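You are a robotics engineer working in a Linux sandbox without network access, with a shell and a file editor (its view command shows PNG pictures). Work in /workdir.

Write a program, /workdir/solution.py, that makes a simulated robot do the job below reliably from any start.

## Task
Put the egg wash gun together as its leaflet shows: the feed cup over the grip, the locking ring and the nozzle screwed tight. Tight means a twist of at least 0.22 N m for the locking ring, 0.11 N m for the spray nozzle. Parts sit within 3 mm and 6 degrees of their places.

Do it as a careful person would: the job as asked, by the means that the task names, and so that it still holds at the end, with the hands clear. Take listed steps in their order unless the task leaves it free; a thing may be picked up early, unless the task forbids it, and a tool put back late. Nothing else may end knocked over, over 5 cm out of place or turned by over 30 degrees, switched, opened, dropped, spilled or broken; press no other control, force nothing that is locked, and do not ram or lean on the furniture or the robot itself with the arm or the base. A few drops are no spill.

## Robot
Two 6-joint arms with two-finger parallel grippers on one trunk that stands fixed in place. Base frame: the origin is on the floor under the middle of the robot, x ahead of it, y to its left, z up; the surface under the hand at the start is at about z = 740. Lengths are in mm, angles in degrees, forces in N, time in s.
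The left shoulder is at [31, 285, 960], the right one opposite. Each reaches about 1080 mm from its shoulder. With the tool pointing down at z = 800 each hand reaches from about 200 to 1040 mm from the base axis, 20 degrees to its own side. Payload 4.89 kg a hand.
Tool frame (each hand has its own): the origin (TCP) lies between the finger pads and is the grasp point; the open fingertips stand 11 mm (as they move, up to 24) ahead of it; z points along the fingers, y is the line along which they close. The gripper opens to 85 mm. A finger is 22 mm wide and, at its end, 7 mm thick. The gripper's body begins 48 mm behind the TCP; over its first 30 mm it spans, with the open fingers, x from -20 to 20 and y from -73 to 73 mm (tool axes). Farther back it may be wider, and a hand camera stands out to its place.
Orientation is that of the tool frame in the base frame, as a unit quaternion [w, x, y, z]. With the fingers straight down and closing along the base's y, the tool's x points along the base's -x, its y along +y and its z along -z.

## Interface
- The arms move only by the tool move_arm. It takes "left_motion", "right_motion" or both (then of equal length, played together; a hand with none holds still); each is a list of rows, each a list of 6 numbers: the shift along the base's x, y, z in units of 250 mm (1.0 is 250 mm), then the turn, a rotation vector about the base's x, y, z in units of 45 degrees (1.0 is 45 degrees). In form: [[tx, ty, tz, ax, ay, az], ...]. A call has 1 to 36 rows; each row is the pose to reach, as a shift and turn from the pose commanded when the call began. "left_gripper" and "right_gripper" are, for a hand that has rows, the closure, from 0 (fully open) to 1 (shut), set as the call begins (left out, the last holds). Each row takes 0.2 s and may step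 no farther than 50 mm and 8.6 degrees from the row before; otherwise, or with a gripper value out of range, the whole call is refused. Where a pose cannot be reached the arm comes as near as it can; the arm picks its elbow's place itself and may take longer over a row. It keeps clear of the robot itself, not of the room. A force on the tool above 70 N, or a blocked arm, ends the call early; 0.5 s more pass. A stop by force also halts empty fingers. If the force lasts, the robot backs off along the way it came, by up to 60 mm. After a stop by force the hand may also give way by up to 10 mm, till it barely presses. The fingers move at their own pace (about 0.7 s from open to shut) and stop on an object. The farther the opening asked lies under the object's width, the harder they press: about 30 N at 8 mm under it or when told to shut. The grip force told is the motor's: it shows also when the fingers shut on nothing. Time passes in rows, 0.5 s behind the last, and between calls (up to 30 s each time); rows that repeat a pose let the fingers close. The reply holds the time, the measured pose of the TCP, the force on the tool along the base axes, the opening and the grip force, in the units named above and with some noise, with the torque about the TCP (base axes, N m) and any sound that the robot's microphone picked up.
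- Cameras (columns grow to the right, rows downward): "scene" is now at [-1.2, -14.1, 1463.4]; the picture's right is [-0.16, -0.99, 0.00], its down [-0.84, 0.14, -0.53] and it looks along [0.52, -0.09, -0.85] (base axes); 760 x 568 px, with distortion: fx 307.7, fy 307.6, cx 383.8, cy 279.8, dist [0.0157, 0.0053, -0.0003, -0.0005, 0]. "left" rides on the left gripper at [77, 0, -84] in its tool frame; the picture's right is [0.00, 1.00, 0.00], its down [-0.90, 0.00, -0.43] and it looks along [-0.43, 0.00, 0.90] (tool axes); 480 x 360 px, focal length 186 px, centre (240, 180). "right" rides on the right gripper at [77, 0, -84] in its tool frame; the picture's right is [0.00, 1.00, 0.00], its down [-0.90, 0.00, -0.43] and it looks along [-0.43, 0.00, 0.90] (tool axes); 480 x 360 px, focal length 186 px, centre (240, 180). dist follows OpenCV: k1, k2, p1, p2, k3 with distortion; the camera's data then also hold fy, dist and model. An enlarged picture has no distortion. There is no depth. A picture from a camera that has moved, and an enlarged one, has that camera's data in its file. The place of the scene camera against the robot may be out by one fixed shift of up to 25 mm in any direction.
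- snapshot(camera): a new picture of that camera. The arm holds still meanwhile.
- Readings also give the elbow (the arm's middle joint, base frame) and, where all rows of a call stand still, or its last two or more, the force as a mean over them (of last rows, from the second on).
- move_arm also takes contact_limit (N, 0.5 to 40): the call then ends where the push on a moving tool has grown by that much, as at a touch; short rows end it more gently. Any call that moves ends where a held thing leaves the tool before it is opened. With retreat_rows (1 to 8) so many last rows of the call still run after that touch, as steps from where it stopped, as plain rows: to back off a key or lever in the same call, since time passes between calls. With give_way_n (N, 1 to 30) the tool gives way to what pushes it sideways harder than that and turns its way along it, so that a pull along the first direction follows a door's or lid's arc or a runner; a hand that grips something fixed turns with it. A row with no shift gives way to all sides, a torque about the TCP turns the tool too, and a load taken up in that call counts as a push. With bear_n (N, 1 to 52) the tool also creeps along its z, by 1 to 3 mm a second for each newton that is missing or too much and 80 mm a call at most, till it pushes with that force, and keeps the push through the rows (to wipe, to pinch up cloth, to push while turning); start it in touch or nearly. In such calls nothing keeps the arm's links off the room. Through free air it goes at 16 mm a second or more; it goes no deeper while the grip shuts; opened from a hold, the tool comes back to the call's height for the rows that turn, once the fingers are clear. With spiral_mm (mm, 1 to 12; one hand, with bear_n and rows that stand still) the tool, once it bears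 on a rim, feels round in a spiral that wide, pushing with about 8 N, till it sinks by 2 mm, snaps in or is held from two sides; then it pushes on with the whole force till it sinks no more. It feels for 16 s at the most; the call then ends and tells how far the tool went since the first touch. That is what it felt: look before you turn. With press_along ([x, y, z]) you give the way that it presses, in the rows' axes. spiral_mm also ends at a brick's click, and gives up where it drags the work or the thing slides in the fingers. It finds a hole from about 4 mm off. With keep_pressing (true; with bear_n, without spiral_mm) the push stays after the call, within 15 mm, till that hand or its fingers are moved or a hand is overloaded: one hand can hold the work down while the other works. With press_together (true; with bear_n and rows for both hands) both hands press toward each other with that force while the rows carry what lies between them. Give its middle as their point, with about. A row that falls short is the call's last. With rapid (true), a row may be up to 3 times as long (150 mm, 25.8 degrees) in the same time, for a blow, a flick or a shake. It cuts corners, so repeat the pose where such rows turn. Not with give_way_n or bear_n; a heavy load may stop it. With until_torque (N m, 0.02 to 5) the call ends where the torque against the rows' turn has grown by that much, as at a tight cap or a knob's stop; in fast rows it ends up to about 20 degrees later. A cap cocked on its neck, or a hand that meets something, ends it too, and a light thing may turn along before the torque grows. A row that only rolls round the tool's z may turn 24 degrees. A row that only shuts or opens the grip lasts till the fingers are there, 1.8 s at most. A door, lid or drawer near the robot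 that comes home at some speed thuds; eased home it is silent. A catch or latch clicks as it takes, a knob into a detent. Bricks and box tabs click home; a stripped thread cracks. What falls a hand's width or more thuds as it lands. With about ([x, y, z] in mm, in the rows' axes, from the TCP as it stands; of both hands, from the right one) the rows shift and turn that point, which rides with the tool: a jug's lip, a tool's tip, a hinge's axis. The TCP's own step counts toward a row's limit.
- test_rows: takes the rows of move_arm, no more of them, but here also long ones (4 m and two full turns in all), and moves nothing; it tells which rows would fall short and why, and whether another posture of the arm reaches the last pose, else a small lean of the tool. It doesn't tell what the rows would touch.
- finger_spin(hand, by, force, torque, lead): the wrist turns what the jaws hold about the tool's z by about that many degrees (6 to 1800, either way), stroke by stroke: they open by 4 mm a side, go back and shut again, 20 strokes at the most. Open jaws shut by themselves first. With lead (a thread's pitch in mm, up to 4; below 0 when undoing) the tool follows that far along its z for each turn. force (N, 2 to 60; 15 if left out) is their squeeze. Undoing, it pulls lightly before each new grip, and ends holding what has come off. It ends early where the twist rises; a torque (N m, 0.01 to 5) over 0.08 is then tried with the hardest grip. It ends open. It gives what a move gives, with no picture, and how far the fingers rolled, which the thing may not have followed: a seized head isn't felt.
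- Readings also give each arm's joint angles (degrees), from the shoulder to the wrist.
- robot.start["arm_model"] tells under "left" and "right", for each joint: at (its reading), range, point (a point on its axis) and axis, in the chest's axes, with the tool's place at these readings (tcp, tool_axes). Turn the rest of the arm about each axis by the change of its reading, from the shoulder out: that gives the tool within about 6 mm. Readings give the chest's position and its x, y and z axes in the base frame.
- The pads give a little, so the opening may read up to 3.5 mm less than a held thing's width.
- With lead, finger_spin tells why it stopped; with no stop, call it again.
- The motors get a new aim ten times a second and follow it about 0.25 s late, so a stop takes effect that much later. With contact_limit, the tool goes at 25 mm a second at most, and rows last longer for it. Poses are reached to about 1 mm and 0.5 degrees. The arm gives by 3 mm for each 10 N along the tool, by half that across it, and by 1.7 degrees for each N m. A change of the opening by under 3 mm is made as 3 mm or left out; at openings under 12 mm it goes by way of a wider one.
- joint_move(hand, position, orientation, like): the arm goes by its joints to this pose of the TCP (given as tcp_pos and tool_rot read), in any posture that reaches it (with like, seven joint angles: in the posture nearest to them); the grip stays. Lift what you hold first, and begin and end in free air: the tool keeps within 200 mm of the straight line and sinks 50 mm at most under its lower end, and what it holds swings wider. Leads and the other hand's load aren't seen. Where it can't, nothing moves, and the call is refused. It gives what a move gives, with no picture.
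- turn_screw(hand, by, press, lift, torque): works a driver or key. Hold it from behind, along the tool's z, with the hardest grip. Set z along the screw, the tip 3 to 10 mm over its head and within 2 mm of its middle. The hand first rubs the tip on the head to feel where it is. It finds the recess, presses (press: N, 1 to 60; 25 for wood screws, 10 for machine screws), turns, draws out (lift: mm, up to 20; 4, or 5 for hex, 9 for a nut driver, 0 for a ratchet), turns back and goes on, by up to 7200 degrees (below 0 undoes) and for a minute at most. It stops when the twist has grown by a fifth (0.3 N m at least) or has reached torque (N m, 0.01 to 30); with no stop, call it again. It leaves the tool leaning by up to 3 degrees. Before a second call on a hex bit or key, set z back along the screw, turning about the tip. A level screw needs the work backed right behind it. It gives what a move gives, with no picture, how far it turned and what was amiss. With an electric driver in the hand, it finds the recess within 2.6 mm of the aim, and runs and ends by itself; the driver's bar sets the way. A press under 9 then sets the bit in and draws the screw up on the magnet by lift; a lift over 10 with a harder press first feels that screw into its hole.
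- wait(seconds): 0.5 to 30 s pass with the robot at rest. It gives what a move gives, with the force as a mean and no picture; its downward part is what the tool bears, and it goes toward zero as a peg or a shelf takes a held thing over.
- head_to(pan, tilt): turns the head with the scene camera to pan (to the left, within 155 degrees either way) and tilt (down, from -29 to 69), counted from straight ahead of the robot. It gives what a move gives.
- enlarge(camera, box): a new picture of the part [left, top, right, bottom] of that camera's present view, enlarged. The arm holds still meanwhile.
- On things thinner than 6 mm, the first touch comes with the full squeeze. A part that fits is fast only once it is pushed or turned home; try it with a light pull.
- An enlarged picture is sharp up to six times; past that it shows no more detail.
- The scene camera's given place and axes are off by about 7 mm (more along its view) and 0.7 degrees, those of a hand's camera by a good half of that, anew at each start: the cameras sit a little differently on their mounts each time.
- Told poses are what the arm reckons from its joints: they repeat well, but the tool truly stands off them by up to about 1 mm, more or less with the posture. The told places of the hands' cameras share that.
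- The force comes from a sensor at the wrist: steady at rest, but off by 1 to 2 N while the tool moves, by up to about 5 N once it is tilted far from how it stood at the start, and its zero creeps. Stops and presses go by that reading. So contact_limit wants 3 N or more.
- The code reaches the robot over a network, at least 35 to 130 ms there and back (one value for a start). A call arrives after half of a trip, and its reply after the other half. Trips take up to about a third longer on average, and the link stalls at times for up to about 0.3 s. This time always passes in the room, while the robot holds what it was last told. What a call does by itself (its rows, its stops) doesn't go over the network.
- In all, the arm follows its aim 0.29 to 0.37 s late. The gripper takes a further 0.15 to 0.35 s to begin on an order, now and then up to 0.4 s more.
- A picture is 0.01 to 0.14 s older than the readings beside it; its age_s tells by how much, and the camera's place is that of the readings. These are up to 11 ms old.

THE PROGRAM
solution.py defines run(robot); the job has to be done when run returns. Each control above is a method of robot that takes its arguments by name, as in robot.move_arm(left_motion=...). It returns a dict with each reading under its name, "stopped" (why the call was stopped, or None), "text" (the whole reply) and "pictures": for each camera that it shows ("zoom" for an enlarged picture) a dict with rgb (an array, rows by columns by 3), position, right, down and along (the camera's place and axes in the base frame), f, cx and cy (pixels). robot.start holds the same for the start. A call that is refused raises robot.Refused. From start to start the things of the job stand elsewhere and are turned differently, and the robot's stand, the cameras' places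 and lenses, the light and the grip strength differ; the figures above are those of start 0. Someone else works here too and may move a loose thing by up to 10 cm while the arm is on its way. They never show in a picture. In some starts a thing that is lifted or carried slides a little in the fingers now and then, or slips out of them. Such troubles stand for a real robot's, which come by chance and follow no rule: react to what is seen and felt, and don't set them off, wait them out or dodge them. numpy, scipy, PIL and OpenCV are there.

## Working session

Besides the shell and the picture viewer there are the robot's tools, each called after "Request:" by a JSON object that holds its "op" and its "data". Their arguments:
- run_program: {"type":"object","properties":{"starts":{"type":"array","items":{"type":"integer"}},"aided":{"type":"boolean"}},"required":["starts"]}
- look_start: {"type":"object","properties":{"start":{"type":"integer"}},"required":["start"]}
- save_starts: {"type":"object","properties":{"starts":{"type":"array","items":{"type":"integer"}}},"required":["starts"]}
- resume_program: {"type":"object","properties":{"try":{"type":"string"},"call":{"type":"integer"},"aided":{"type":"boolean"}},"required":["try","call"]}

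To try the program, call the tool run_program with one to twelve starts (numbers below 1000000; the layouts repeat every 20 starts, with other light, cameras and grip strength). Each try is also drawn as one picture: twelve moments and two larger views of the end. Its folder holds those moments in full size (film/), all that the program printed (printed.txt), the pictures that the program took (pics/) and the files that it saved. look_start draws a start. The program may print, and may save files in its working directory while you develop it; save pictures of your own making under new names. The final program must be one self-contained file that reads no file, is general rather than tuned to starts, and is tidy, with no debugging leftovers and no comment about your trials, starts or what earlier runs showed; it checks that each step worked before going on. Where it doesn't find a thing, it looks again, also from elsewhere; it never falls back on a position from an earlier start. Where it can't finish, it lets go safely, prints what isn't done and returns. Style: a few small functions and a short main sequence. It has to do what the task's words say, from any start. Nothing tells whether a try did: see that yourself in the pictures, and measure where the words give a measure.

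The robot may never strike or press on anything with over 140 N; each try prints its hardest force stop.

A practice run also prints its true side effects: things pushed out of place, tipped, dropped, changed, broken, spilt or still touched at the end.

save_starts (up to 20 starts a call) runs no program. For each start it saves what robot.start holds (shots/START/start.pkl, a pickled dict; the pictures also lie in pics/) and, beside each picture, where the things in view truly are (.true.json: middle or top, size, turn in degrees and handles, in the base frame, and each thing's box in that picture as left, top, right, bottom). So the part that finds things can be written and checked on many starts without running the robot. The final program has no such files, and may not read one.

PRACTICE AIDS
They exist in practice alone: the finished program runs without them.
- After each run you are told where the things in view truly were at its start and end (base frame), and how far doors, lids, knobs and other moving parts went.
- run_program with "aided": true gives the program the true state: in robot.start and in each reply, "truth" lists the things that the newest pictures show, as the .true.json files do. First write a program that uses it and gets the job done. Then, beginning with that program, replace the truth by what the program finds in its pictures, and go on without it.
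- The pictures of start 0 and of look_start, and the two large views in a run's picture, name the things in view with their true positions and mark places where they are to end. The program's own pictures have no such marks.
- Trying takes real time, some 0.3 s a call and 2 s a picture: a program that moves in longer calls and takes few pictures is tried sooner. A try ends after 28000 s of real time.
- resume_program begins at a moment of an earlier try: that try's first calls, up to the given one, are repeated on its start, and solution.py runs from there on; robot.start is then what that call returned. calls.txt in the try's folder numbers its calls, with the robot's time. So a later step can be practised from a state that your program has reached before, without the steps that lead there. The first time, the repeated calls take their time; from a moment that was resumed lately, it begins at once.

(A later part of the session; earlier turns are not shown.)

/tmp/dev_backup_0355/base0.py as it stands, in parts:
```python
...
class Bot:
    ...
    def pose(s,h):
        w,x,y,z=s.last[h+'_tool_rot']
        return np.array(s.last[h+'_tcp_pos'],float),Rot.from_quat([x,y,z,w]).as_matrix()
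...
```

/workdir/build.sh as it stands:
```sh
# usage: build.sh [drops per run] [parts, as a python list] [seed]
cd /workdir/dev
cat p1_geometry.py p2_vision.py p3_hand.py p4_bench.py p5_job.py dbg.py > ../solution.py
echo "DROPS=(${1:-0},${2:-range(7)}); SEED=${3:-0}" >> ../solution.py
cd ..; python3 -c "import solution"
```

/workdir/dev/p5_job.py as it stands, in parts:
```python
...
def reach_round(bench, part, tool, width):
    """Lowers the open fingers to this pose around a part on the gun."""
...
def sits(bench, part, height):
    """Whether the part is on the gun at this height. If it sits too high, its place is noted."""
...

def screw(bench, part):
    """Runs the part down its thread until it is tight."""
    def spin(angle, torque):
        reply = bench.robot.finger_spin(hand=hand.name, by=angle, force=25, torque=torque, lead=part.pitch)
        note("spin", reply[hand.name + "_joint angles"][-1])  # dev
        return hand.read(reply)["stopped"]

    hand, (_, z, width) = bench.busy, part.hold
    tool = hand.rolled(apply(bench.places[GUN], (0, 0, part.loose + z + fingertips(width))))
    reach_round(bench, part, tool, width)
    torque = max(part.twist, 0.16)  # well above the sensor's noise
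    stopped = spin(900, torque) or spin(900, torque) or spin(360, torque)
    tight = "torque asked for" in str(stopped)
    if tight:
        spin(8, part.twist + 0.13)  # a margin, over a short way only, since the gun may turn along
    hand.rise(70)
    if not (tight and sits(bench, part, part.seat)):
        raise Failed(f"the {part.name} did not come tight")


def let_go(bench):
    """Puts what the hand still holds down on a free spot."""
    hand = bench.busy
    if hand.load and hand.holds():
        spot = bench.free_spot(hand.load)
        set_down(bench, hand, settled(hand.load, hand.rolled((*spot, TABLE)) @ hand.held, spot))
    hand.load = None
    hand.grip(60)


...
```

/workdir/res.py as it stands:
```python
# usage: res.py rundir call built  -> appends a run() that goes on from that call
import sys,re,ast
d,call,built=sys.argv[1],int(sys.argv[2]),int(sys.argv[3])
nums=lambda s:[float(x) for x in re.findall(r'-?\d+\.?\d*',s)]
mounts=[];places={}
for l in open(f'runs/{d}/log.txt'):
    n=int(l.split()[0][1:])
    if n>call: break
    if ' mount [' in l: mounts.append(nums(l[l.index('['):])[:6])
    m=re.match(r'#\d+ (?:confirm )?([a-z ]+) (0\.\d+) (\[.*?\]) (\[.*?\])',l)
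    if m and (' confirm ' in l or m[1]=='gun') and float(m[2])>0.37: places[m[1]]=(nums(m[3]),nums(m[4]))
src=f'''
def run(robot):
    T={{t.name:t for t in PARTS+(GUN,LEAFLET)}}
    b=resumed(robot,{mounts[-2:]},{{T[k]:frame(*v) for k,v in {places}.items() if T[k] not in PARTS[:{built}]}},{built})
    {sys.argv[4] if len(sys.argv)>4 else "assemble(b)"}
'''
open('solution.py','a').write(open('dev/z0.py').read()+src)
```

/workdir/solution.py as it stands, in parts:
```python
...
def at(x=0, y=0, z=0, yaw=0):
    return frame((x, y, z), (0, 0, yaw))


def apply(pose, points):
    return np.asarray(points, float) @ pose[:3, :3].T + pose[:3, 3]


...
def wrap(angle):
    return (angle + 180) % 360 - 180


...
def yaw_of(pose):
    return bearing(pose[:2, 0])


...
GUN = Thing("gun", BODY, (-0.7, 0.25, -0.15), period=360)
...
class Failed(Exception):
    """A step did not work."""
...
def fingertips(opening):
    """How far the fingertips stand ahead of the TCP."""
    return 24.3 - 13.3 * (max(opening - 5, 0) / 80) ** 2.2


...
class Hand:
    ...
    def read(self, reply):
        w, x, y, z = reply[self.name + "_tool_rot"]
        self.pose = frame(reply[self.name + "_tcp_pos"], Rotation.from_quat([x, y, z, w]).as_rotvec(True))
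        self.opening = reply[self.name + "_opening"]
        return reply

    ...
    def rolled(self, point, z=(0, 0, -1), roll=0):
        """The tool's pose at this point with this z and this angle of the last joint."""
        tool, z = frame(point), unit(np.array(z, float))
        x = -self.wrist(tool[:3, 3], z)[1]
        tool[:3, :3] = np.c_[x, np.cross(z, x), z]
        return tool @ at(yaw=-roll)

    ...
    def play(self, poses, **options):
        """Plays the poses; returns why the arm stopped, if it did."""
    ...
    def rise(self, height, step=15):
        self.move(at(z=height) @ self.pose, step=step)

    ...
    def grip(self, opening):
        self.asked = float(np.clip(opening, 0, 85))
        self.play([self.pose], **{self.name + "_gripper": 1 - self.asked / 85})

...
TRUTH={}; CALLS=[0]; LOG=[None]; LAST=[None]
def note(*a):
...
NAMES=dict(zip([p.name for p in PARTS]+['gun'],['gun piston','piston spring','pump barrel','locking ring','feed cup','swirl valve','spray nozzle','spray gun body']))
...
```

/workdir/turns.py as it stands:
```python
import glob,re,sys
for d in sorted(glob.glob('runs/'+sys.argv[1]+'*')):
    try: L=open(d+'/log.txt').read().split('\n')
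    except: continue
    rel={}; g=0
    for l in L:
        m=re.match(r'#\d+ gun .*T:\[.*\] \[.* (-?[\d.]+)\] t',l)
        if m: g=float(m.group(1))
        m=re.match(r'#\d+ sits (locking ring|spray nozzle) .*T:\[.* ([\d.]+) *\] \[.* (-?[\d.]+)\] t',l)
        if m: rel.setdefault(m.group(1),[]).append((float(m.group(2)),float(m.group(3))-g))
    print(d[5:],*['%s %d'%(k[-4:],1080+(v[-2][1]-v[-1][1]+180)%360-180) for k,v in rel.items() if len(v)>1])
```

View /workdir/runs/070_start190/film.png

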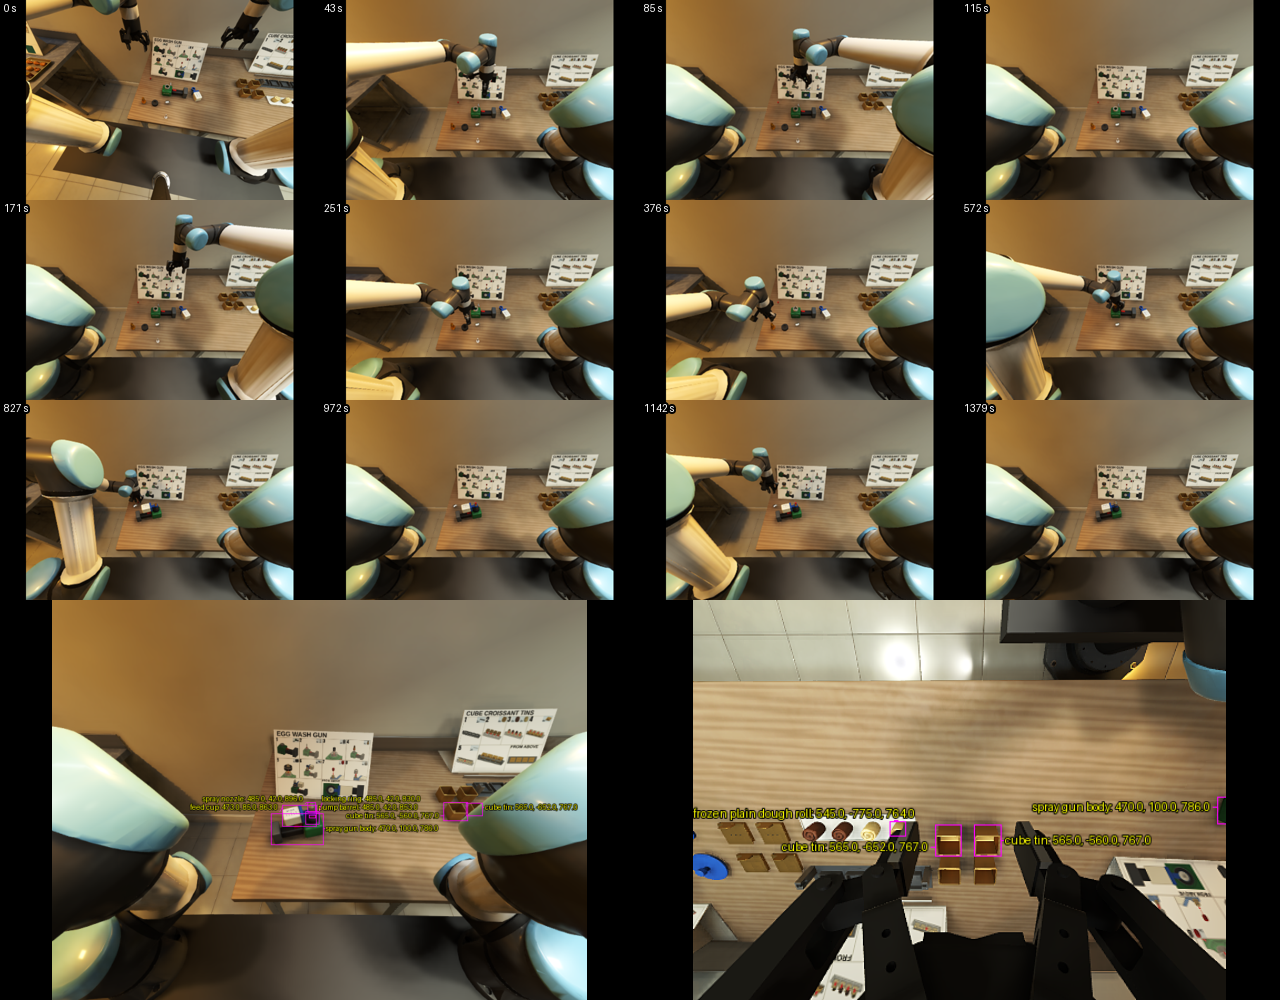

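```bash
cd /workdir; cat dev/z0.py; cat > dev/z2.py <<'EOF'

def tq(b,h,tag):
    r=b.robot.wait(seconds=0.6); h.read(r)
    print(tag,'yaw %.1f z %.1f'%(yaw_of(h.pose),h.pose[2,3]),'tq',r[h.name+'_wrist_torque'],'F',r[h.name+'_ft_force'],'open',h.opening, r[h.name+'_grip_force'])
def tr(b,h,tag):
    b.robot.snapshot(camera=h.name)
    print(tag,'gun',TRUTH['spray gun body']['yaw'],'ring',TRUTH['locking ring']['yaw'],TRUTH['locking ring']['foot_top_z'])
def exp1(b):
    h=b.hands[0]; b.busy=h
    tr(b,h,'start'); tq(b,h,'free')
    r=b.robot.finger_spin(hand=h.name,by=900,force=25,torque=0.16,lead=2); h.read(r); print(r['text'].split('\n')[-4:])
    tr(b,h,'after spin'); tq(b,h,'free')
    h.grip(0); tq(b,h,'gripped')
    for i in range(10):
        h.play([h.pose@at(yaw=3)]); tq(b,h,'step%d'%i)
    tr(b,h,'after steps')
    for i in range(4):
        print(h.play([h.pose@at(yaw=3)],bear_n=20,press_along=[0,0,-1],keep_pressing=True)); tq(b,h,'pstep%d'%i)
        tr(b,h,'after press')
EOF
sh build.sh; cat dev/z2.py >> solution.py; python3 res.py 070_start190 203 3 "exp1(b)"; tail -5 solution.py | cut -c1-200
```

```text
def resumed(robot, mounts, places, built):
    robot = Spy(robot)
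    r = robot.wait(seconds=0.5)
    s0 = pickle.load(open('/workdir/shots/0/start.pkl', 'rb'))
    robot.start = dict(s0, **{k: v for k, v in r.items() if k != 'pictures'})
    b = Bench(robot); robot.bench = b
    for h, m in zip(b.hands, mounts): h.mount = frame(m[:3], m[3:6]); h.asked = h.opening
    b.places = dict(places); b.built = {p: p.seat for p in PARTS[:built]}
    b.busy = max(b.hands, key=lambda h: h.pose[0, 3])
    middles = [apply(pose, middle_of(shape))[:2] for shape, pose in b.known(LEAFLET)]
    b.spots = [share * a + (1 - share) * c for a, c in permutations(middles, 2) for share in (0.5, 0.8)]
    return b

def run(robot):
    T={t.name:t for t in PARTS+(GUN,LEAFLET)}
    b=resumed(robot,[[2.5, -4.81, -9.41, -0.38, -0.27, 0.25], [-3.9, 3.03, -3.48, -0.36, -0.3, -0.06]],{T[k]:frame(*v) for k,v in {'leaflet': ([645.44, 17.55, 740.0], [1.02, 29.99, -3.79]), 'gun': ([4
    exp1(b)
```

Request:
{"op": "resume_program", "data": {"try": "070_start190", "call": 203, "aided": true}}

```text
start 190: the program ran to its end; ended at 642 s after 41 calls; force stops 0; side effects: gun nut is still touched; picture: runs/071_start190/film.png
truly, at the start (base frame, mm): spray gun body middle [485.0, -15.0, 786.0], turned -90.0 degrees; gun piston middle [272.0, 24.0, 766.0], turned -37.0 degrees; piston spring middle [580.0, 25.0, 750.0], turned 35.0 degrees; pump barrel middle [366.0, 208.0, 776.0], turned 119.0 degrees; feed cup middle [502.0, -182.0, 765.0], turned -156.0 degrees; swirl valve middle [612.0, 211.0, 748.0], turned 136.0 degrees; locking ring middle [370.0, 123.0, 751.0], turned 52.0 degrees; spray nozzle middle [392.0, 26.0, 754.0], turned -72.0 degrees; leaflet middle [748.0, 4.0, 873.0], turned -93.0 degrees; cube tin middle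 [565.0, -560.0, 767.0], turned -90.0 degrees; cube tin middle [665.0, -560.0, 767.0], turned -90.0 degrees
truly, at the end (base frame, mm): spray gun body middle [463.0, -10.0, 786.0], turned -114.0 degrees; pump barrel middle [487.0, 45.0, 853.0], turned 127.0 degrees; feed cup middle [502.0, -182.0, 765.0], turned -156.0 degrees; swirl valve middle [612.0, 211.0, 748.0], turned 136.0 degrees; locking ring middle [487.0, 45.0, 830.0], turned 5.0 degrees; spray nozzle middle [392.0, 26.0, 754.0], turned -72.0 degrees; leaflet middle [748.0, 4.0, 873.0], turned -93.0 degrees; cube tin middle [565.0, -652.0, 767.0], turned -90.0 degrees; cube tin middle [565.0, -560.0, 767.0], turned -90.0 degrees; frozen plain dough roll middle [545.0, -775.0, 764.0], turned -90.0 degrees
start gun -91.0 ring -129.0 [821.0, 842.0]
free yaw 152.7 z 849.1 tq [-0.01, 0.03, 0.0] F [0.2, 0.0, 0.3] open 72.9 0.0
['head pan, tilt: [-0.1, 48.0]', 'fingers rolled: 170.0', 'strokes: 4', 'stopped: the twist at the wrist rose to the torque asked for']
after spin gun -98.0 ring 39.0 [820.0, 841.0]
free yaw 141.4 z 848.4 tq [0.08, 0.04, 0.01] F [0.3, -0.6, 0.2] open 72.9 0.0
gripped yaw 141.4 z 848.6 tq [0.05, 0.15, 0.1] F [0.3, -0.3, 0.7] open 48.9 42.4
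step0 yaw 138.8 z 848.6 tq [0.2, 0.01, 0.2] F [1.9, -1.6, 0.4] open 48.9 42.2
step1 yaw 136.0 z 848.5 tq [0.01, -0.28, 0.09] F [-0.7, -0.2, 0.0] open 48.9 42.2
step2 yaw 133.3 z 848.5 tq [0.44, -0.34, 0.02] F [0.2, -1.9, -0.2] open 48.9 42.1
step3 yaw 129.9 z 848.5 tq [-0.36, 0.23, 0.33] F [0.2, 0.0, 1.1] open 48.9 42.7
step4 yaw 127.2 z 848.5 tq [-0.2, 0.04, 0.12] F [-0.2, -1.4, 0.8] open 48.9 42.5
step5 yaw 124.1 z 848.5 tq [0.17, -0.1, 0.4] F [2.2, -0.6, 0.4] open 48.9 42.4
step6 yaw 121.2 z 848.5 tq [-0.06, 0.0, 0.14] F [-0.3, -1.7, 1.0] open 48.9 42.7
step7 yaw 117.9 z 848.5 tq [0.42, -0.34, 0.14] F [1.9, -1.6, 0.4] open 48.9 42.4
step8 yaw 115.2 z 848.5 tq [0.09, 0.08, 0.46] F [1.9, -0.6, 0.3] open 48.9 42.6
step9 yaw 111.9 z 848.5 tq [-0.25, 0.42, 0.35] F [-0.8, -0.2, 2.2] open 48.9 42.5
after steps gun -113.0 ring 10.0 [820.0, 841.0]
None
pstep0 yaw 110.1 z 848.5 tq [0.24, -0.01, 0.74] F [-3.4, -2.2, 17.7] open 48.9 42.7
after press gun -113.0 ring 9.0 [820.0, 841.0]
None
pstep1 yaw 107.2 z 848.3 tq [0.03, -0.03, 0.87] F [-2.1, -1.0, 19.3] open 49.2 42.9
after press gun -113.0 ring 6.0 [820.0, 841.0]
None
pstep2 yaw 104.1 z 847.6 tq [-0.05, 0.25, 0.8] F [-1.0, -0.8, 17.8] open 49.2 43.0
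after press gun -114.0 ring 5.0 [820.0, 841.0]
None
pstep3 yaw 100.7 z 846.4 tq [0.12, 0.07, 0.54] F [-1.1, -1.3, 17.9] open 49.5 42.5
after press gun -114.0 ring 5.0 [820.0, 841.0]
```

```bash
cd /workdir; for w in "4[89]\.[0-9]*" "2[78]\.[0-9]*"; do for d in runs/06[5-9]* runs/070* runs/05*; do [ -f $d/log.txt ] && grep -h " gripped $w " $d/log.txt | head -1 | awk -v d=$d '{print $4, substr(d,6)}'; done | sort -n | awk '{printf "%s(%s) ", $1,$2}' | cut -c1-700; echo; done; grep -n "until_torque\|bear_n" dev/r*.py dev/e*.py dev/d*.py dev/c*.py dev/x*.py | cut -c1-200 | head -20; grep -n "finger_spin" runs/070_start18[12]/calls.txt runs/069_start171/calls.txt
```

```text
16.00(067_start177) 17.60(069_start171) 17.60(070_start183) 17.70(067_start171) 17.80(055_start131) 18.40(067_start180) 18.60(070_start181) 18.80(053_start131) 19.50(067_start170) 20.70(069_start178) 21.00(067_start178) 21.30(057_start140) 21.60(067_start176) 22.30(057_start147) 22.70(057_start148) 23.80(065_start150) 24.40(057_start143) 25.70(067_start175) 26.10(067_start179) 26.70(069_start175) 26.90(057_start141) 28.30(070_start189) 28.90(053_start130) 29.00(070_start182) 29.70(053_start139) 30.30(067_start173) 31.10(053_start137) 31.70(057_start146) 31.70(070_start192) 32.10(057_start145) 32.40(057_start144) 32.40(067_start169) 33.10(053_start133) 34.50(070_start190) 36.00(057_start149) 

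16.00(067_start177) 17.80(070_start183) 17.90(069_start178) 18.00(070_start181) 18.10(067_start180) 19.10(067_start170) 19.30(057_start148) 20.60(069_start171) 20.90(067_start176) 22.10(057_start147) 22.50(067_start179) 23.00(057_start140) 24.90(057_start143) 26.00(057_start141) 26.70(057_start144) 26.70(069_start175) 26.80(057_start145) 27.20(067_start169) 28.60(053_start130) 30.20(070_start182) 30.80(053_start138) 31.80(053_start137) 32.60(053_start136) 32.70(053_start134) 32.80(053_start133) 32.80(070_start192) 34.90(070_start190) 36.00(057_start149) 37.00(070_start191) 37.10(067_start172) 37.40(057_start146) 37.50(070_start184) 37.60(067_start173) 37.60(070_start185) 40.40(053_start135) 

dev/dbg.py:51:        if not b or 'contact_limit' in k or 'bear_n' in k: return False
runs/070_start181/calls.txt:230:230 715.9 s finger_spin
runs/070_start181/calls.txt:231:231 755.1 s finger_spin
runs/070_start181/calls.txt:232:232 769.3 s finger_spin
runs/070_start181/calls.txt:322:322 1115.6 s finger_spin
runs/070_start181/calls.txt:323:323 1142.4 s finger_spin
runs/070_start181/calls.txt:324:324 1155.7 s finger_spin
runs/070_start182/calls.txt:215:215 615.6 s finger_spin
runs/070_start182/calls.txt:216:216 654.4 s finger_spin
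runs/070_start182/calls.txt:217:217 668.7 s finger_spin
runs/070_start182/calls.txt:305:305 1013.1 s finger_spin
runs/070_start182/calls.txt:306:306 1041.0 s finger_spin
runs/070_start182/calls.txt:307:307 1047.0 s finger_spin
runs/069_start171/calls.txt:197:197 530.4 s finger_spin
runs/069_start171/calls.txt:198:198 568.6 s finger_spin
runs/069_start171/calls.txt:199:199 582.7 s finger_spin
runs/069_start171/calls.txt:356:356 1104.5 s finger_spin
runs/069_start171/calls.txt:357:357 1131.4 s finger_spin
runs/069_start171/calls.txt:358:358 1144.3 s finger_spin
```

```bash
cd /workdir; grep -n "finger_spin" runs/070_start183/calls.txt; cat > dev/z2.py <<'EOF'

def tq(b,h,tag):
    r=b.robot.wait(seconds=0.6); h.read(r)
    print(tag,'yaw %.1f z %.1f'%(yaw_of(h.pose),h.pose[2,3]),'tq',r[h.name+'_wrist_torque'],'F',r[h.name+'_ft_force'],'open',h.opening, r[h.name+'_grip_force'])
def tr(b,h,tag,part):
    b.robot.snapshot(camera=h.name); n=NAMES[part.name]
    print(tag,'gun',TRUTH['spray gun body']['yaw'],'part',TRUTH[n]['yaw'],'rel',wrap(TRUTH[n]['yaw']-TRUTH['spray gun body']['yaw']),TRUTH[n]['foot_top_z'])
def exp2(b,part,first,push,targets):
    h=min(b.hands,key=lambda h:h.pose[2,3]); b.busy=h
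    tr(b,h,'start',part); tq(b,h,'free')
    r=b.robot.finger_spin(hand=h.name,by=900,force=25,torque=first,lead=part.pitch); h.read(r); print(r['text'].split('\n')[-3:])
    tr(b,h,'after spin',part); tq(b,h,'free')
    for target in targets:
        h.grip(0); tq(b,h,'gripped')
        print(target,h.play([h.pose@at(yaw=a) for a in range(1,21)],bear_n=push,press_along=[0,0,-1],until_torque=target))
        print('   ',LAST[0][h.name+'_wrist_torque'],LAST[0][h.name+'_ft_force'],'yaw %.1f z %.1f'%(yaw_of(h.pose),h.pose[2,3]))
        tq(b,h,'after')
        h.grip(h.opening+14)
        tr(b,h,'after turn',part)
EOF
sh build.sh; cat dev/z2.py >> solution.py; python3 res.py 070_start190 203 3 "exp2(b,RING,0.11,10,[0.34,0.34,0.5])"
```

```text
204:204 598.9 s finger_spin
205:205 628.2 s finger_spin
206:206 633.8 s finger_spin
295:295 1004.2 s finger_spin
296:296 1031.2 s finger_spin
297:297 1044.3 s finger_spin
```

Request:
{"op": "resume_program", "data": {"try": "070_start190", "call": 203, "aided": true}}

```text
start 190: the program ran to its end; ended at 633 s after 24 calls; force stops 0; side effects: none; picture: runs/072_start190/film.png
truly, at the start (base frame, mm): spray gun body middle [485.0, -15.0, 786.0], turned -90.0 degrees; gun piston middle [272.0, 24.0, 766.0], turned -37.0 degrees; piston spring middle [580.0, 25.0, 750.0], turned 35.0 degrees; pump barrel middle [366.0, 208.0, 776.0], turned 119.0 degrees; feed cup middle [502.0, -182.0, 765.0], turned -156.0 degrees; swirl valve middle [612.0, 211.0, 748.0], turned 136.0 degrees; locking ring middle [370.0, 123.0, 751.0], turned 52.0 degrees; spray nozzle middle [392.0, 26.0, 754.0], turned -72.0 degrees; leaflet middle [748.0, 4.0, 873.0], turned -93.0 degrees; cube tin middle [565.0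, -560.0, 767.0], turned -90.0 degrees; cube tin middle [665.0, -560.0, 767.0], turned -90.0 degrees
truly, at the end (base frame, mm): spray gun body middle [477.0, -14.0, 786.0], turned -99.0 degrees; pump barrel middle [486.0, 45.0, 853.0], turned 142.0 degrees; feed cup middle [502.0, -182.0, 765.0], turned -156.0 degrees; swirl valve middle [612.0, 211.0, 748.0], turned 136.0 degrees; locking ring middle [486.0, 46.0, 830.0], turned 28.0 degrees; spray nozzle middle [392.0, 26.0, 754.0], turned -72.0 degrees; leaflet middle [748.0, 4.0, 873.0], turned -93.0 degrees; cube tin middle [565.0, -652.0, 767.0], turned -90.0 degrees; cube tin middle [565.0, -560.0, 767.0], turned -90.0 degrees; frozen plain dough roll middle [545.0, -775.0, 764.0], turned -90.0 degrees
start gun -91.0 part -129.0 rel -38.0 [821.0, 842.0]
free yaw 152.7 z 849.1 tq [-0.01, 0.03, 0.0] F [0.2, 0.0, 0.3] open 72.9 0.0
['fingers rolled: 170.0', 'strokes: 4', 'stopped: the twist at the wrist rose to the torque asked for']
after spin gun -99.0 part 40.0 rel 139.0 [820.0, 841.0]
free yaw 143.4 z 848.4 tq [0.09, 0.0, 0.01] F [-0.1, -0.7, 0.4] open 72.9 0.1
gripped yaw 143.4 z 848.5 tq [-0.01, 0.08, 0.03] F [-0.8, -0.3, 1.5] open 48.9 42.5
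0.34 stopped in row 8 (left hand): the torque grew by the amount asked; the commanded pose is now the measured one
    [0.34, -0.07, -0.13] [0.3, -1.3, 1.0] yaw 137.3 z 848.4
after yaw 137.3 z 848.4 tq [-0.05, -0.25, -0.14] F [-1.1, -0.2, 0.7] open 48.9 42.2
after turn gun -99.0 part 34.0 rel 133.0 [820.0, 841.0]
gripped yaw 137.4 z 848.5 tq [0.08, -0.16, -0.03] F [-1.0, -0.6, 1.0] open 48.9 41.7
0.34 stopped in row 4 (left hand): the torque grew by the amount asked; the commanded pose is now the measured one
    [0.39, -0.24, -0.18] [1.0, -0.9, 0.2] yaw 136.5 z 848.5
after yaw 136.7 z 848.5 tq [-0.2, 0.03, -0.11] F [-1.6, 0.7, 2.4] open 48.9 41.9
after turn gun -99.0 part 34.0 rel 133.0 [820.0, 841.0]
gripped yaw 136.7 z 848.6 tq [0.03, 0.26, 0.19] F [1.2, 0.2, 0.2] open 48.9 42.0
0.5 stopped in row 8 (left hand): the torque grew by the amount asked; the commanded pose is now the measured one
    [0.47, -0.27, -0.32] [0.5, -0.7, 0.4] yaw 131.2 z 848.6
after yaw 131.5 z 848.6 tq [-0.54, 0.39, 0.14] F [0.5, 0.0, 1.7] open 48.9 42.3
after turn gun -99.0 part 28.0 rel 127.0 [820.0, 841.0]
```

```bash
cd /workdir; sh build.sh; cat dev/z2.py >> solution.py; python3 res.py 070_start183 204 3 "exp2(b,RING,0.11,10,[0.3,0.44,0.44,0.6,0.8])"; grep "sits locking\|sits spray" runs/070_start183/log.txt | cut -c1-200;  grep " gun 0" runs/070_start183/log.txt | cut -c1-200 | tail -12
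```

```text
#199 sits locking ring 0.76 -0.30 [ 630.72 -223.34  825.4 ] [  0.     0.   151.14] T:[ 630. -225.  826.] [  0.   0. -56.] t0
#210 sits locking ring 0.74 -0.44 [ 630.94 -222.68  819.06] [  0.     0.   152.15] T:[ 630. -224.  820.] [  0.   0. -70.] t0
#291 sits spray nozzle 0.68 0.31 [ 632.35 -228.63  883.31] [  0.     0.   159.03] T:[ 632. -230.  883.] [  -0.   -0. -172.] t0
#300 sits spray nozzle 0.67 0.30 [ 632.28 -228.89  878.8 ] [  0.     0.   159.03] T:[ 632. -230.  878.] [  -0.   -0. -173.] t0
#189 gun 0.61 [ 630.72 -223.47  740.  ] [  0.     0.   151.69] T:[ 629.98 -224.17  740.  ] [  0.   0. 152.] t0
#199 gun 0.57 [ 630.69 -223.26  740.  ] [  0.     0.   151.14] T:[ 629.98 -224.17  740.  ] [  0.   0. 152.] t0
#210 gun 0.56 [ 631.01 -222.47  740.  ] [  0.     0.   152.15] T:[ 629.98 -224.17  740.  ] [  0.   0. 152.] t0
#212 confirm gun 0.57 [ 630.96 -222.58  740.  ] [  0.    0.  152.6] T:[ 629.98 -224.17  740.  ] [  0.   0. 152.] t0
#225 gun 0.50 [ 630.84 -222.61  740.  ] [  0.     0.   151.66] T:[ 629.98 -224.17  740.  ] [  0.   0. 152.] t0
#236 gun 0.54 [ 630.96 -222.25  740.  ] [  0.     0.   151.65] T:[ 629.98 -224.17  740.  ] [  0.   0. 152.] t0
#245 gun 0.55 [ 630.65 -224.56  740.  ] [  0.     0.   155.09] T:[ 629.93 -226.3   740.  ] [  0.   0. 154.] t0
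#258 gun 0.57 [ 630.56 -224.59  740.  ] [  0.     0.   154.01] T:[ 629.93 -226.3   740.  ] [  0.   0. 154.] t0
#269 gun 0.56 [ 632.46 -228.84  740.  ] [  0.    0.  158.9] T:[ 632.01 -230.5   740.  ] [  0.   0. 159.] t0
#282 gun 0.58 [ 632.58 -228.75  740.  ] [  0.     0.   158.58] T:[ 632.01 -230.5   740.  ] [  0.   0. 159.] t0
#291 gun 0.54 [ 632.41 -228.75  740.  ] [  0.     0.   159.03] T:[ 632.01 -230.5   740.  ] [  0.   0. 159.] t0
#300 gun 0.53 [ 632.32 -229.06  740.  ] [  0.     0.   159.03] T:[ 632.01 -230.5   740.  ] [  0.   0. 159.] t0
```

Request:
{"op": "resume_program", "data": {"try": "070_start183", "call": 204, "aided": true}}

```text
start 183: the program ran to its end; ended at 688 s after 36 calls; force stops 0; side effects: none; picture: runs/073_start183/film.png
truly, at the start (base frame, mm): spray gun body middle [577.0, -196.0, 786.0], turned 152.0 degrees; gun piston middle [606.0, 102.0, 766.0], turned 6.0 degrees; piston spring middle [625.0, 167.0, 750.0], turned -180.0 degrees; pump barrel middle [640.0, -19.0, 776.0], turned -37.0 degrees; feed cup middle [398.0, -183.0, 765.0], turned -63.0 degrees; swirl valve middle [571.0, 133.0, 748.0], turned -91.0 degrees; locking ring middle [501.0, 24.0, 751.0], turned -29.0 degrees; spray nozzle middle [381.0, -334.0, 754.0], turned 85.0 degrees; cube tin middle [665.0, -610.0, 767.0], turned -90.0 degrees; leaflet middle [823.0, -156.0, 873.0], turned -84.0 degrees; cube tin middle [765.0, -610.0, 767.0], turned -90.0 degrees; cube tin middle [665.0, -702.0, 767.0], turned -90.0 degrees; cube tin middle [765.0, -702.0, 767.0], turned -90.0 degrees
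truly, at the end (base frame, mm): spray gun body middle [578.0, -194.0, 786.0], turned 150.0 degrees; gun piston middle [630.0, -224.0, 832.0], turned 35.0 degrees; piston spring middle [629.0, -223.0, 821.0], turned 141.0 degrees; pump barrel middle [630.0, -224.0, 853.0], turned -90.0 degrees; feed cup middle [398.0, -183.0, 765.0], turned -63.0 degrees; swirl valve middle [571.0, 133.0, 748.0], turned -91.0 degrees; locking ring middle [630.0, -224.0, 830.0], turned -79.0 degrees; spray nozzle middle [381.0, -334.0, 754.0], turned 85.0 degrees; leaflet middle [823.0, -156.0, 873.0], turned -84.0 degrees; cube tin middle [665.0, -610.0, 767.0], turned -90.0 degrees; cube tin middle [765.0, -610.0, 767.0], turned -90.0 degrees
start gun 152.0 part 124.0 rel -28.0 [821.0, 842.0]
free yaw -173.0 z 848.9 tq [0.15, -0.05, -0.01] F [-0.5, -0.9, -0.2] open 74.5 0.0
['fingers rolled: 170.0', 'strokes: 4', 'stopped: the twist at the wrist rose to the torque asked for']
after spin gun 151.0 part -59.0 rel 150.0 [820.0, 841.0]
free yaw 172.8 z 848.7 tq [0.1, -0.05, 0.01] F [-0.4, -0.7, 0.2] open 74.5 0.0
gripped yaw 172.8 z 848.7 tq [0.13, -0.01, -0.01] F [0.0, -0.6, 0.1] open 49.1 20.8
0.3 stopped in row 8 (right hand): the torque grew by the amount asked; the commanded pose is now the measured one
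    [0.06, -0.09, -0.11] [0.5, -1.2, 0.0] yaw 166.2 z 848.3
after yaw 166.2 z 848.3 tq [0.19, -0.04, -0.09] F [0.1, -0.7, -0.3] open 49.1 20.6
after turn gun 151.0 part -64.0 rel 145.0 [820.0, 841.0]
gripped yaw 166.7 z 848.4 tq [0.22, -0.12, 0.0] F [-0.9, -1.4, 0.0] open 49.1 20.6
0.44 stopped in row 8 (right hand): the torque grew by the amount asked; the commanded pose is now the measured one
    [-0.03, 0.0, -0.19] [-0.4, -0.6, 0.6] yaw 161.0 z 847.9
after yaw 161.2 z 847.9 tq [-0.03, -0.07, -0.15] F [-0.2, -0.5, -0.1] open 49.1 21.0
after turn gun 151.0 part -68.0 rel 141.0 [820.0, 841.0]
gripped yaw 161.7 z 848.0 tq [0.08, -0.1, 0.07] F [0.0, 0.1, -0.2] open 49.1 20.5
0.44 stopped in row 3 (right hand): the torque grew by the amount asked; the commanded pose is now the measured one
    [0.14, -0.02, -0.18] [-0.3, -1.3, 0.7] yaw 160.3 z 847.7
after yaw 160.4 z 847.7 tq [0.23, -0.07, -0.17] F [-0.6, -1.8, 0.1] open 49.1 20.9
after turn gun 151.0 part -68.0 rel 141.0 [820.0, 841.0]
gripped yaw 161.0 z 847.8 tq [0.44, -0.06, -0.03] F [-0.4, -1.3, -0.2] open 49.1 20.8
0.6 None
    [-0.01, 0.04, 0.24] [-2.5, -4.1, 9.1] yaw 141.4 z 841.9
after yaw 141.4 z 841.9 tq [0.05, 0.03, 0.2] F [-2.7, -4.6, 9.1] open 49.6 20.5
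after turn gun 151.0 part -71.0 rel 138.0 [820.0, 841.0]
gripped yaw 141.4 z 842.0 tq [0.15, -0.18, 0.0] F [-0.9, -1.0, -0.1] open 49.6 20.9
0.8 stopped in row 21 (right hand): the torque grew by the amount asked; the commanded pose is now the measured one
    [0.06, -0.3, 0.01] [-2.2, -1.3, 1.1] yaw 122.4 z 841.0
after yaw 122.4 z 841.0 tq [0.06, 0.03, -0.03] F [-1.9, -1.1, 2.2] open 49.6 20.5
after turn gun 150.0 part -79.0 rel 131.0 [820.0, 841.0]
```

```bash
cd /workdir; python3 - <<'EOF'
s=open('dev/p5_job.py').read()
a=s.index('def screw(bench, part):'); b=s.index('def let_go(bench):')
new='''def tighten(hand, twist):
    """Turns on slowly to well over this twist, and tells whether it got there."""
    hand.grip(0)
    poses = [hand.pose @ at(yaw=angle) for angle in range(1, 21)]
    push = 36 * twist  # keeps the gun from turning along
    stopped = hand.play(poses, bear_n=push, press_along=[0, 0, -1], until_torque=twist + 0.14)
    note("tighten", stopped, yaw_of(inv(poses[0]) @ hand.pose) + 1, (hand.pose - poses[0])[2, 3])  # dev
    hand.grip(hand.opening + 16)
    return "torque grew" in str(stopped)


def screw(bench, part):
    """Runs the part down its thread until it is snug, and tightens it."""
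    def snug(angle):
        reply = bench.robot.finger_spin(hand=hand.name, by=angle, force=25, torque=0.12, lead=part.pitch)
        return hand.read(reply)["stopped"]

    hand, (_, z, width) = bench.busy, part.hold
    tool = hand.rolled(apply(bench.places[GUN], (0, 0, part.loose + z + fingertips(width))))
    reach_round(bench, part, tool, width)
    tight = any(snug(angle) and tighten(hand, part.twist) for angle in (900, 900, 360))
    hand.rise(70)
    if not (tight and sits(bench, part, part.seat)):
        raise Failed(f"the {part.name} did not come tight")


'''
open('dev/p5_job.py','w').write(s[:a]+new+s[b:])
EOF
grep -n finger_spin runs/067_start177/calls.txt; grep "sits spray" runs/067_start177/log.txt | cut -c1-200
sh build.sh; cat dev/z2.py >> solution.py; python3 res.py 070_start183 295 6 "exp2(b,NOZZLE,0.12,4,[0.18,0.25,0.25,0.32,0.45])"
```

```text
201:201 510.9 s finger_spin
202:202 538.3 s finger_spin
203:203 552.1 s finger_spin
283:283 820.3 s finger_spin
284:284 846.5 s finger_spin
285:285 859.4 s finger_spin
#279 sits spray nozzle 0.68 -0.11 [627.08 154.26 882.89] [ -0.    -0.   -92.93] T:[628. 155. 883.] [  0.   0. 138.] t0
#288 sits spray nozzle 0.65 -0.06 [627.18 154.35 878.44] [ -0.    -0.   -92.77] T:[628. 155. 878.] [  0.   0. 138.] t0
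```

Request:
{"op": "resume_program", "data": {"try": "070_start183", "call": 295, "aided": true}}

```text
start 183: the program ran to its end; ended at 1092 s after 36 calls; force stops 0; side effects: none; picture: runs/074_start183/film.png
truly, at the start (base frame, mm): spray gun body middle [577.0, -196.0, 786.0], turned 152.0 degrees; gun piston middle [606.0, 102.0, 766.0], turned 6.0 degrees; piston spring middle [625.0, 167.0, 750.0], turned -180.0 degrees; pump barrel middle [640.0, -19.0, 776.0], turned -37.0 degrees; feed cup middle [398.0, -183.0, 765.0], turned -63.0 degrees; swirl valve middle [571.0, 133.0, 748.0], turned -91.0 degrees; locking ring middle [501.0, 24.0, 751.0], turned -29.0 degrees; spray nozzle middle [381.0, -334.0, 754.0], turned 85.0 degrees; cube tin middle [665.0, -610.0, 767.0], turned -90.0 degrees; leaflet middle [823.0, -156.0, 873.0], turned -84.0 degrees; cube tin middle [765.0, -610.0, 767.0], turned -90.0 degrees; cube tin middle [665.0, -702.0, 767.0], turned -90.0 degrees; cube tin middle [765.0, -702.0, 767.0], turned -90.0 degrees
truly, at the end (base frame, mm): spray gun body middle [576.0, -209.0, 786.0], turned 159.0 degrees; pump barrel middle [632.0, -230.0, 853.0], turned -81.0 degrees; feed cup middle [590.0, -214.0, 863.0], turned 159.0 degrees; swirl valve middle [632.0, -230.0, 893.0], turned -110.0 degrees; locking ring middle [632.0, -230.0, 830.0], turned -63.0 degrees; spray nozzle middle [632.0, -230.0, 896.0], turned -173.0 degrees; leaflet middle [823.0, -156.0, 873.0], turned -84.0 degrees; cube tin middle [665.0, -610.0, 767.0], turned -90.0 degrees; cube tin middle [765.0, -610.0, 767.0], turned -90.0 degrees
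start gun 159.0 part 8.0 rel -151.0 [879.0, 915.0]
free yaw -173.8 z 916.4 tq [0.21, -0.12, 0.0] F [-1.0, -1.5, -0.3] open 42.0 0.0
['fingers rolled: 170.0', 'strokes: 4', 'stopped: the twist at the wrist rose to the torque asked for']
after spin gun 159.0 part -168.0 rel 33.0 [878.0, 914.0]
free yaw 178.2 z 916.0 tq [0.17, -0.09, 0.02] F [-0.7, -1.2, 0.0] open 42.3 0.0
gripped yaw 178.2 z 916.0 tq [0.18, -0.12, 0.02] F [-1.0, -1.2, 0.2] open 27.2 21.0
0.18 stopped in row 4 (right hand): the torque grew by the amount asked; the commanded pose is now the measured one
    [0.15, -0.08, -0.08] [-0.4, -1.5, -0.1] yaw 175.8 z 915.9
after yaw 175.9 z 915.9 tq [0.17, -0.09, -0.08] F [-0.4, -1.4, -0.3] open 27.2 20.9
after turn gun 159.0 part -168.0 rel 33.0 [878.0, 914.0]
gripped yaw 175.9 z 915.9 tq [0.16, -0.05, 0.03] F [-0.4, -1.1, 0.2] open 27.2 20.8
0.25 None
    [0.15, -0.16, 0.11] [-1.3, -1.3, 2.8] yaw 156.3 z 914.2
after yaw 156.3 z 914.2 tq [0.15, -0.16, 0.11] F [-1.4, -1.3, 2.8] open 28.1 20.9
after turn gun 159.0 part -173.0 rel 28.0 [878.0, 914.0]
gripped yaw 156.3 z 913.7 tq [0.2, -0.07, 0.03] F [-0.8, -1.6, 0.1] open 28.1 20.5
0.25 stopped in row 17 (right hand): the torque grew by the amount asked; the commanded pose is now the measured one
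    [0.16, -0.11, 0.02] [-0.7, -1.2, 0.6] yaw 140.8 z 912.1
after yaw 140.8 z 912.1 tq [0.16, -0.1, 0.0] F [-0.7, -1.2, 0.1] open 27.2 20.9
after turn gun 159.0 part -173.0 rel 28.0 [878.0, 914.0]
gripped yaw 140.8 z 912.2 tq [0.17, -0.11, 0.03] F [-1.0, -1.2, 0.4] open 27.2 20.9
0.32 None
    [0.08, -0.07, 0.09] [-1.7, -1.5, 4.6] yaw 121.2 z 910.3
after yaw 121.2 z 910.3 tq [0.09, -0.07, 0.09] F [-1.7, -1.4, 4.6] open 27.5 20.5
after turn gun 159.0 part -173.0 rel 28.0 [878.0, 914.0]
gripped yaw 121.2 z 910.4 tq [0.14, -0.09, 0.04] F [-0.8, -1.1, 0.1] open 27.5 20.7
0.45 None
    [0.23, -0.08, 0.19] [-1.8, -2.1, 4.2] yaw 101.6 z 908.7
after yaw 101.6 z 908.7 tq [0.23, -0.1, 0.18] F [-1.9, -2.1, 4.2] open 28.1 20.2
after turn gun 159.0 part -173.0 rel 28.0 [878.0, 914.0]
```

```bash
cd /workdir; python3 - <<'EOF'
s=open('dev/p5_job.py').read()
s=s.replace("until_torque=twist + 0.14)","until_torque=1.6 * twist)")
open('dev/p5_job.py','w').write(s)
EOF
sh build.sh; cat turns.py | head -0
```

```text
(no output)
```

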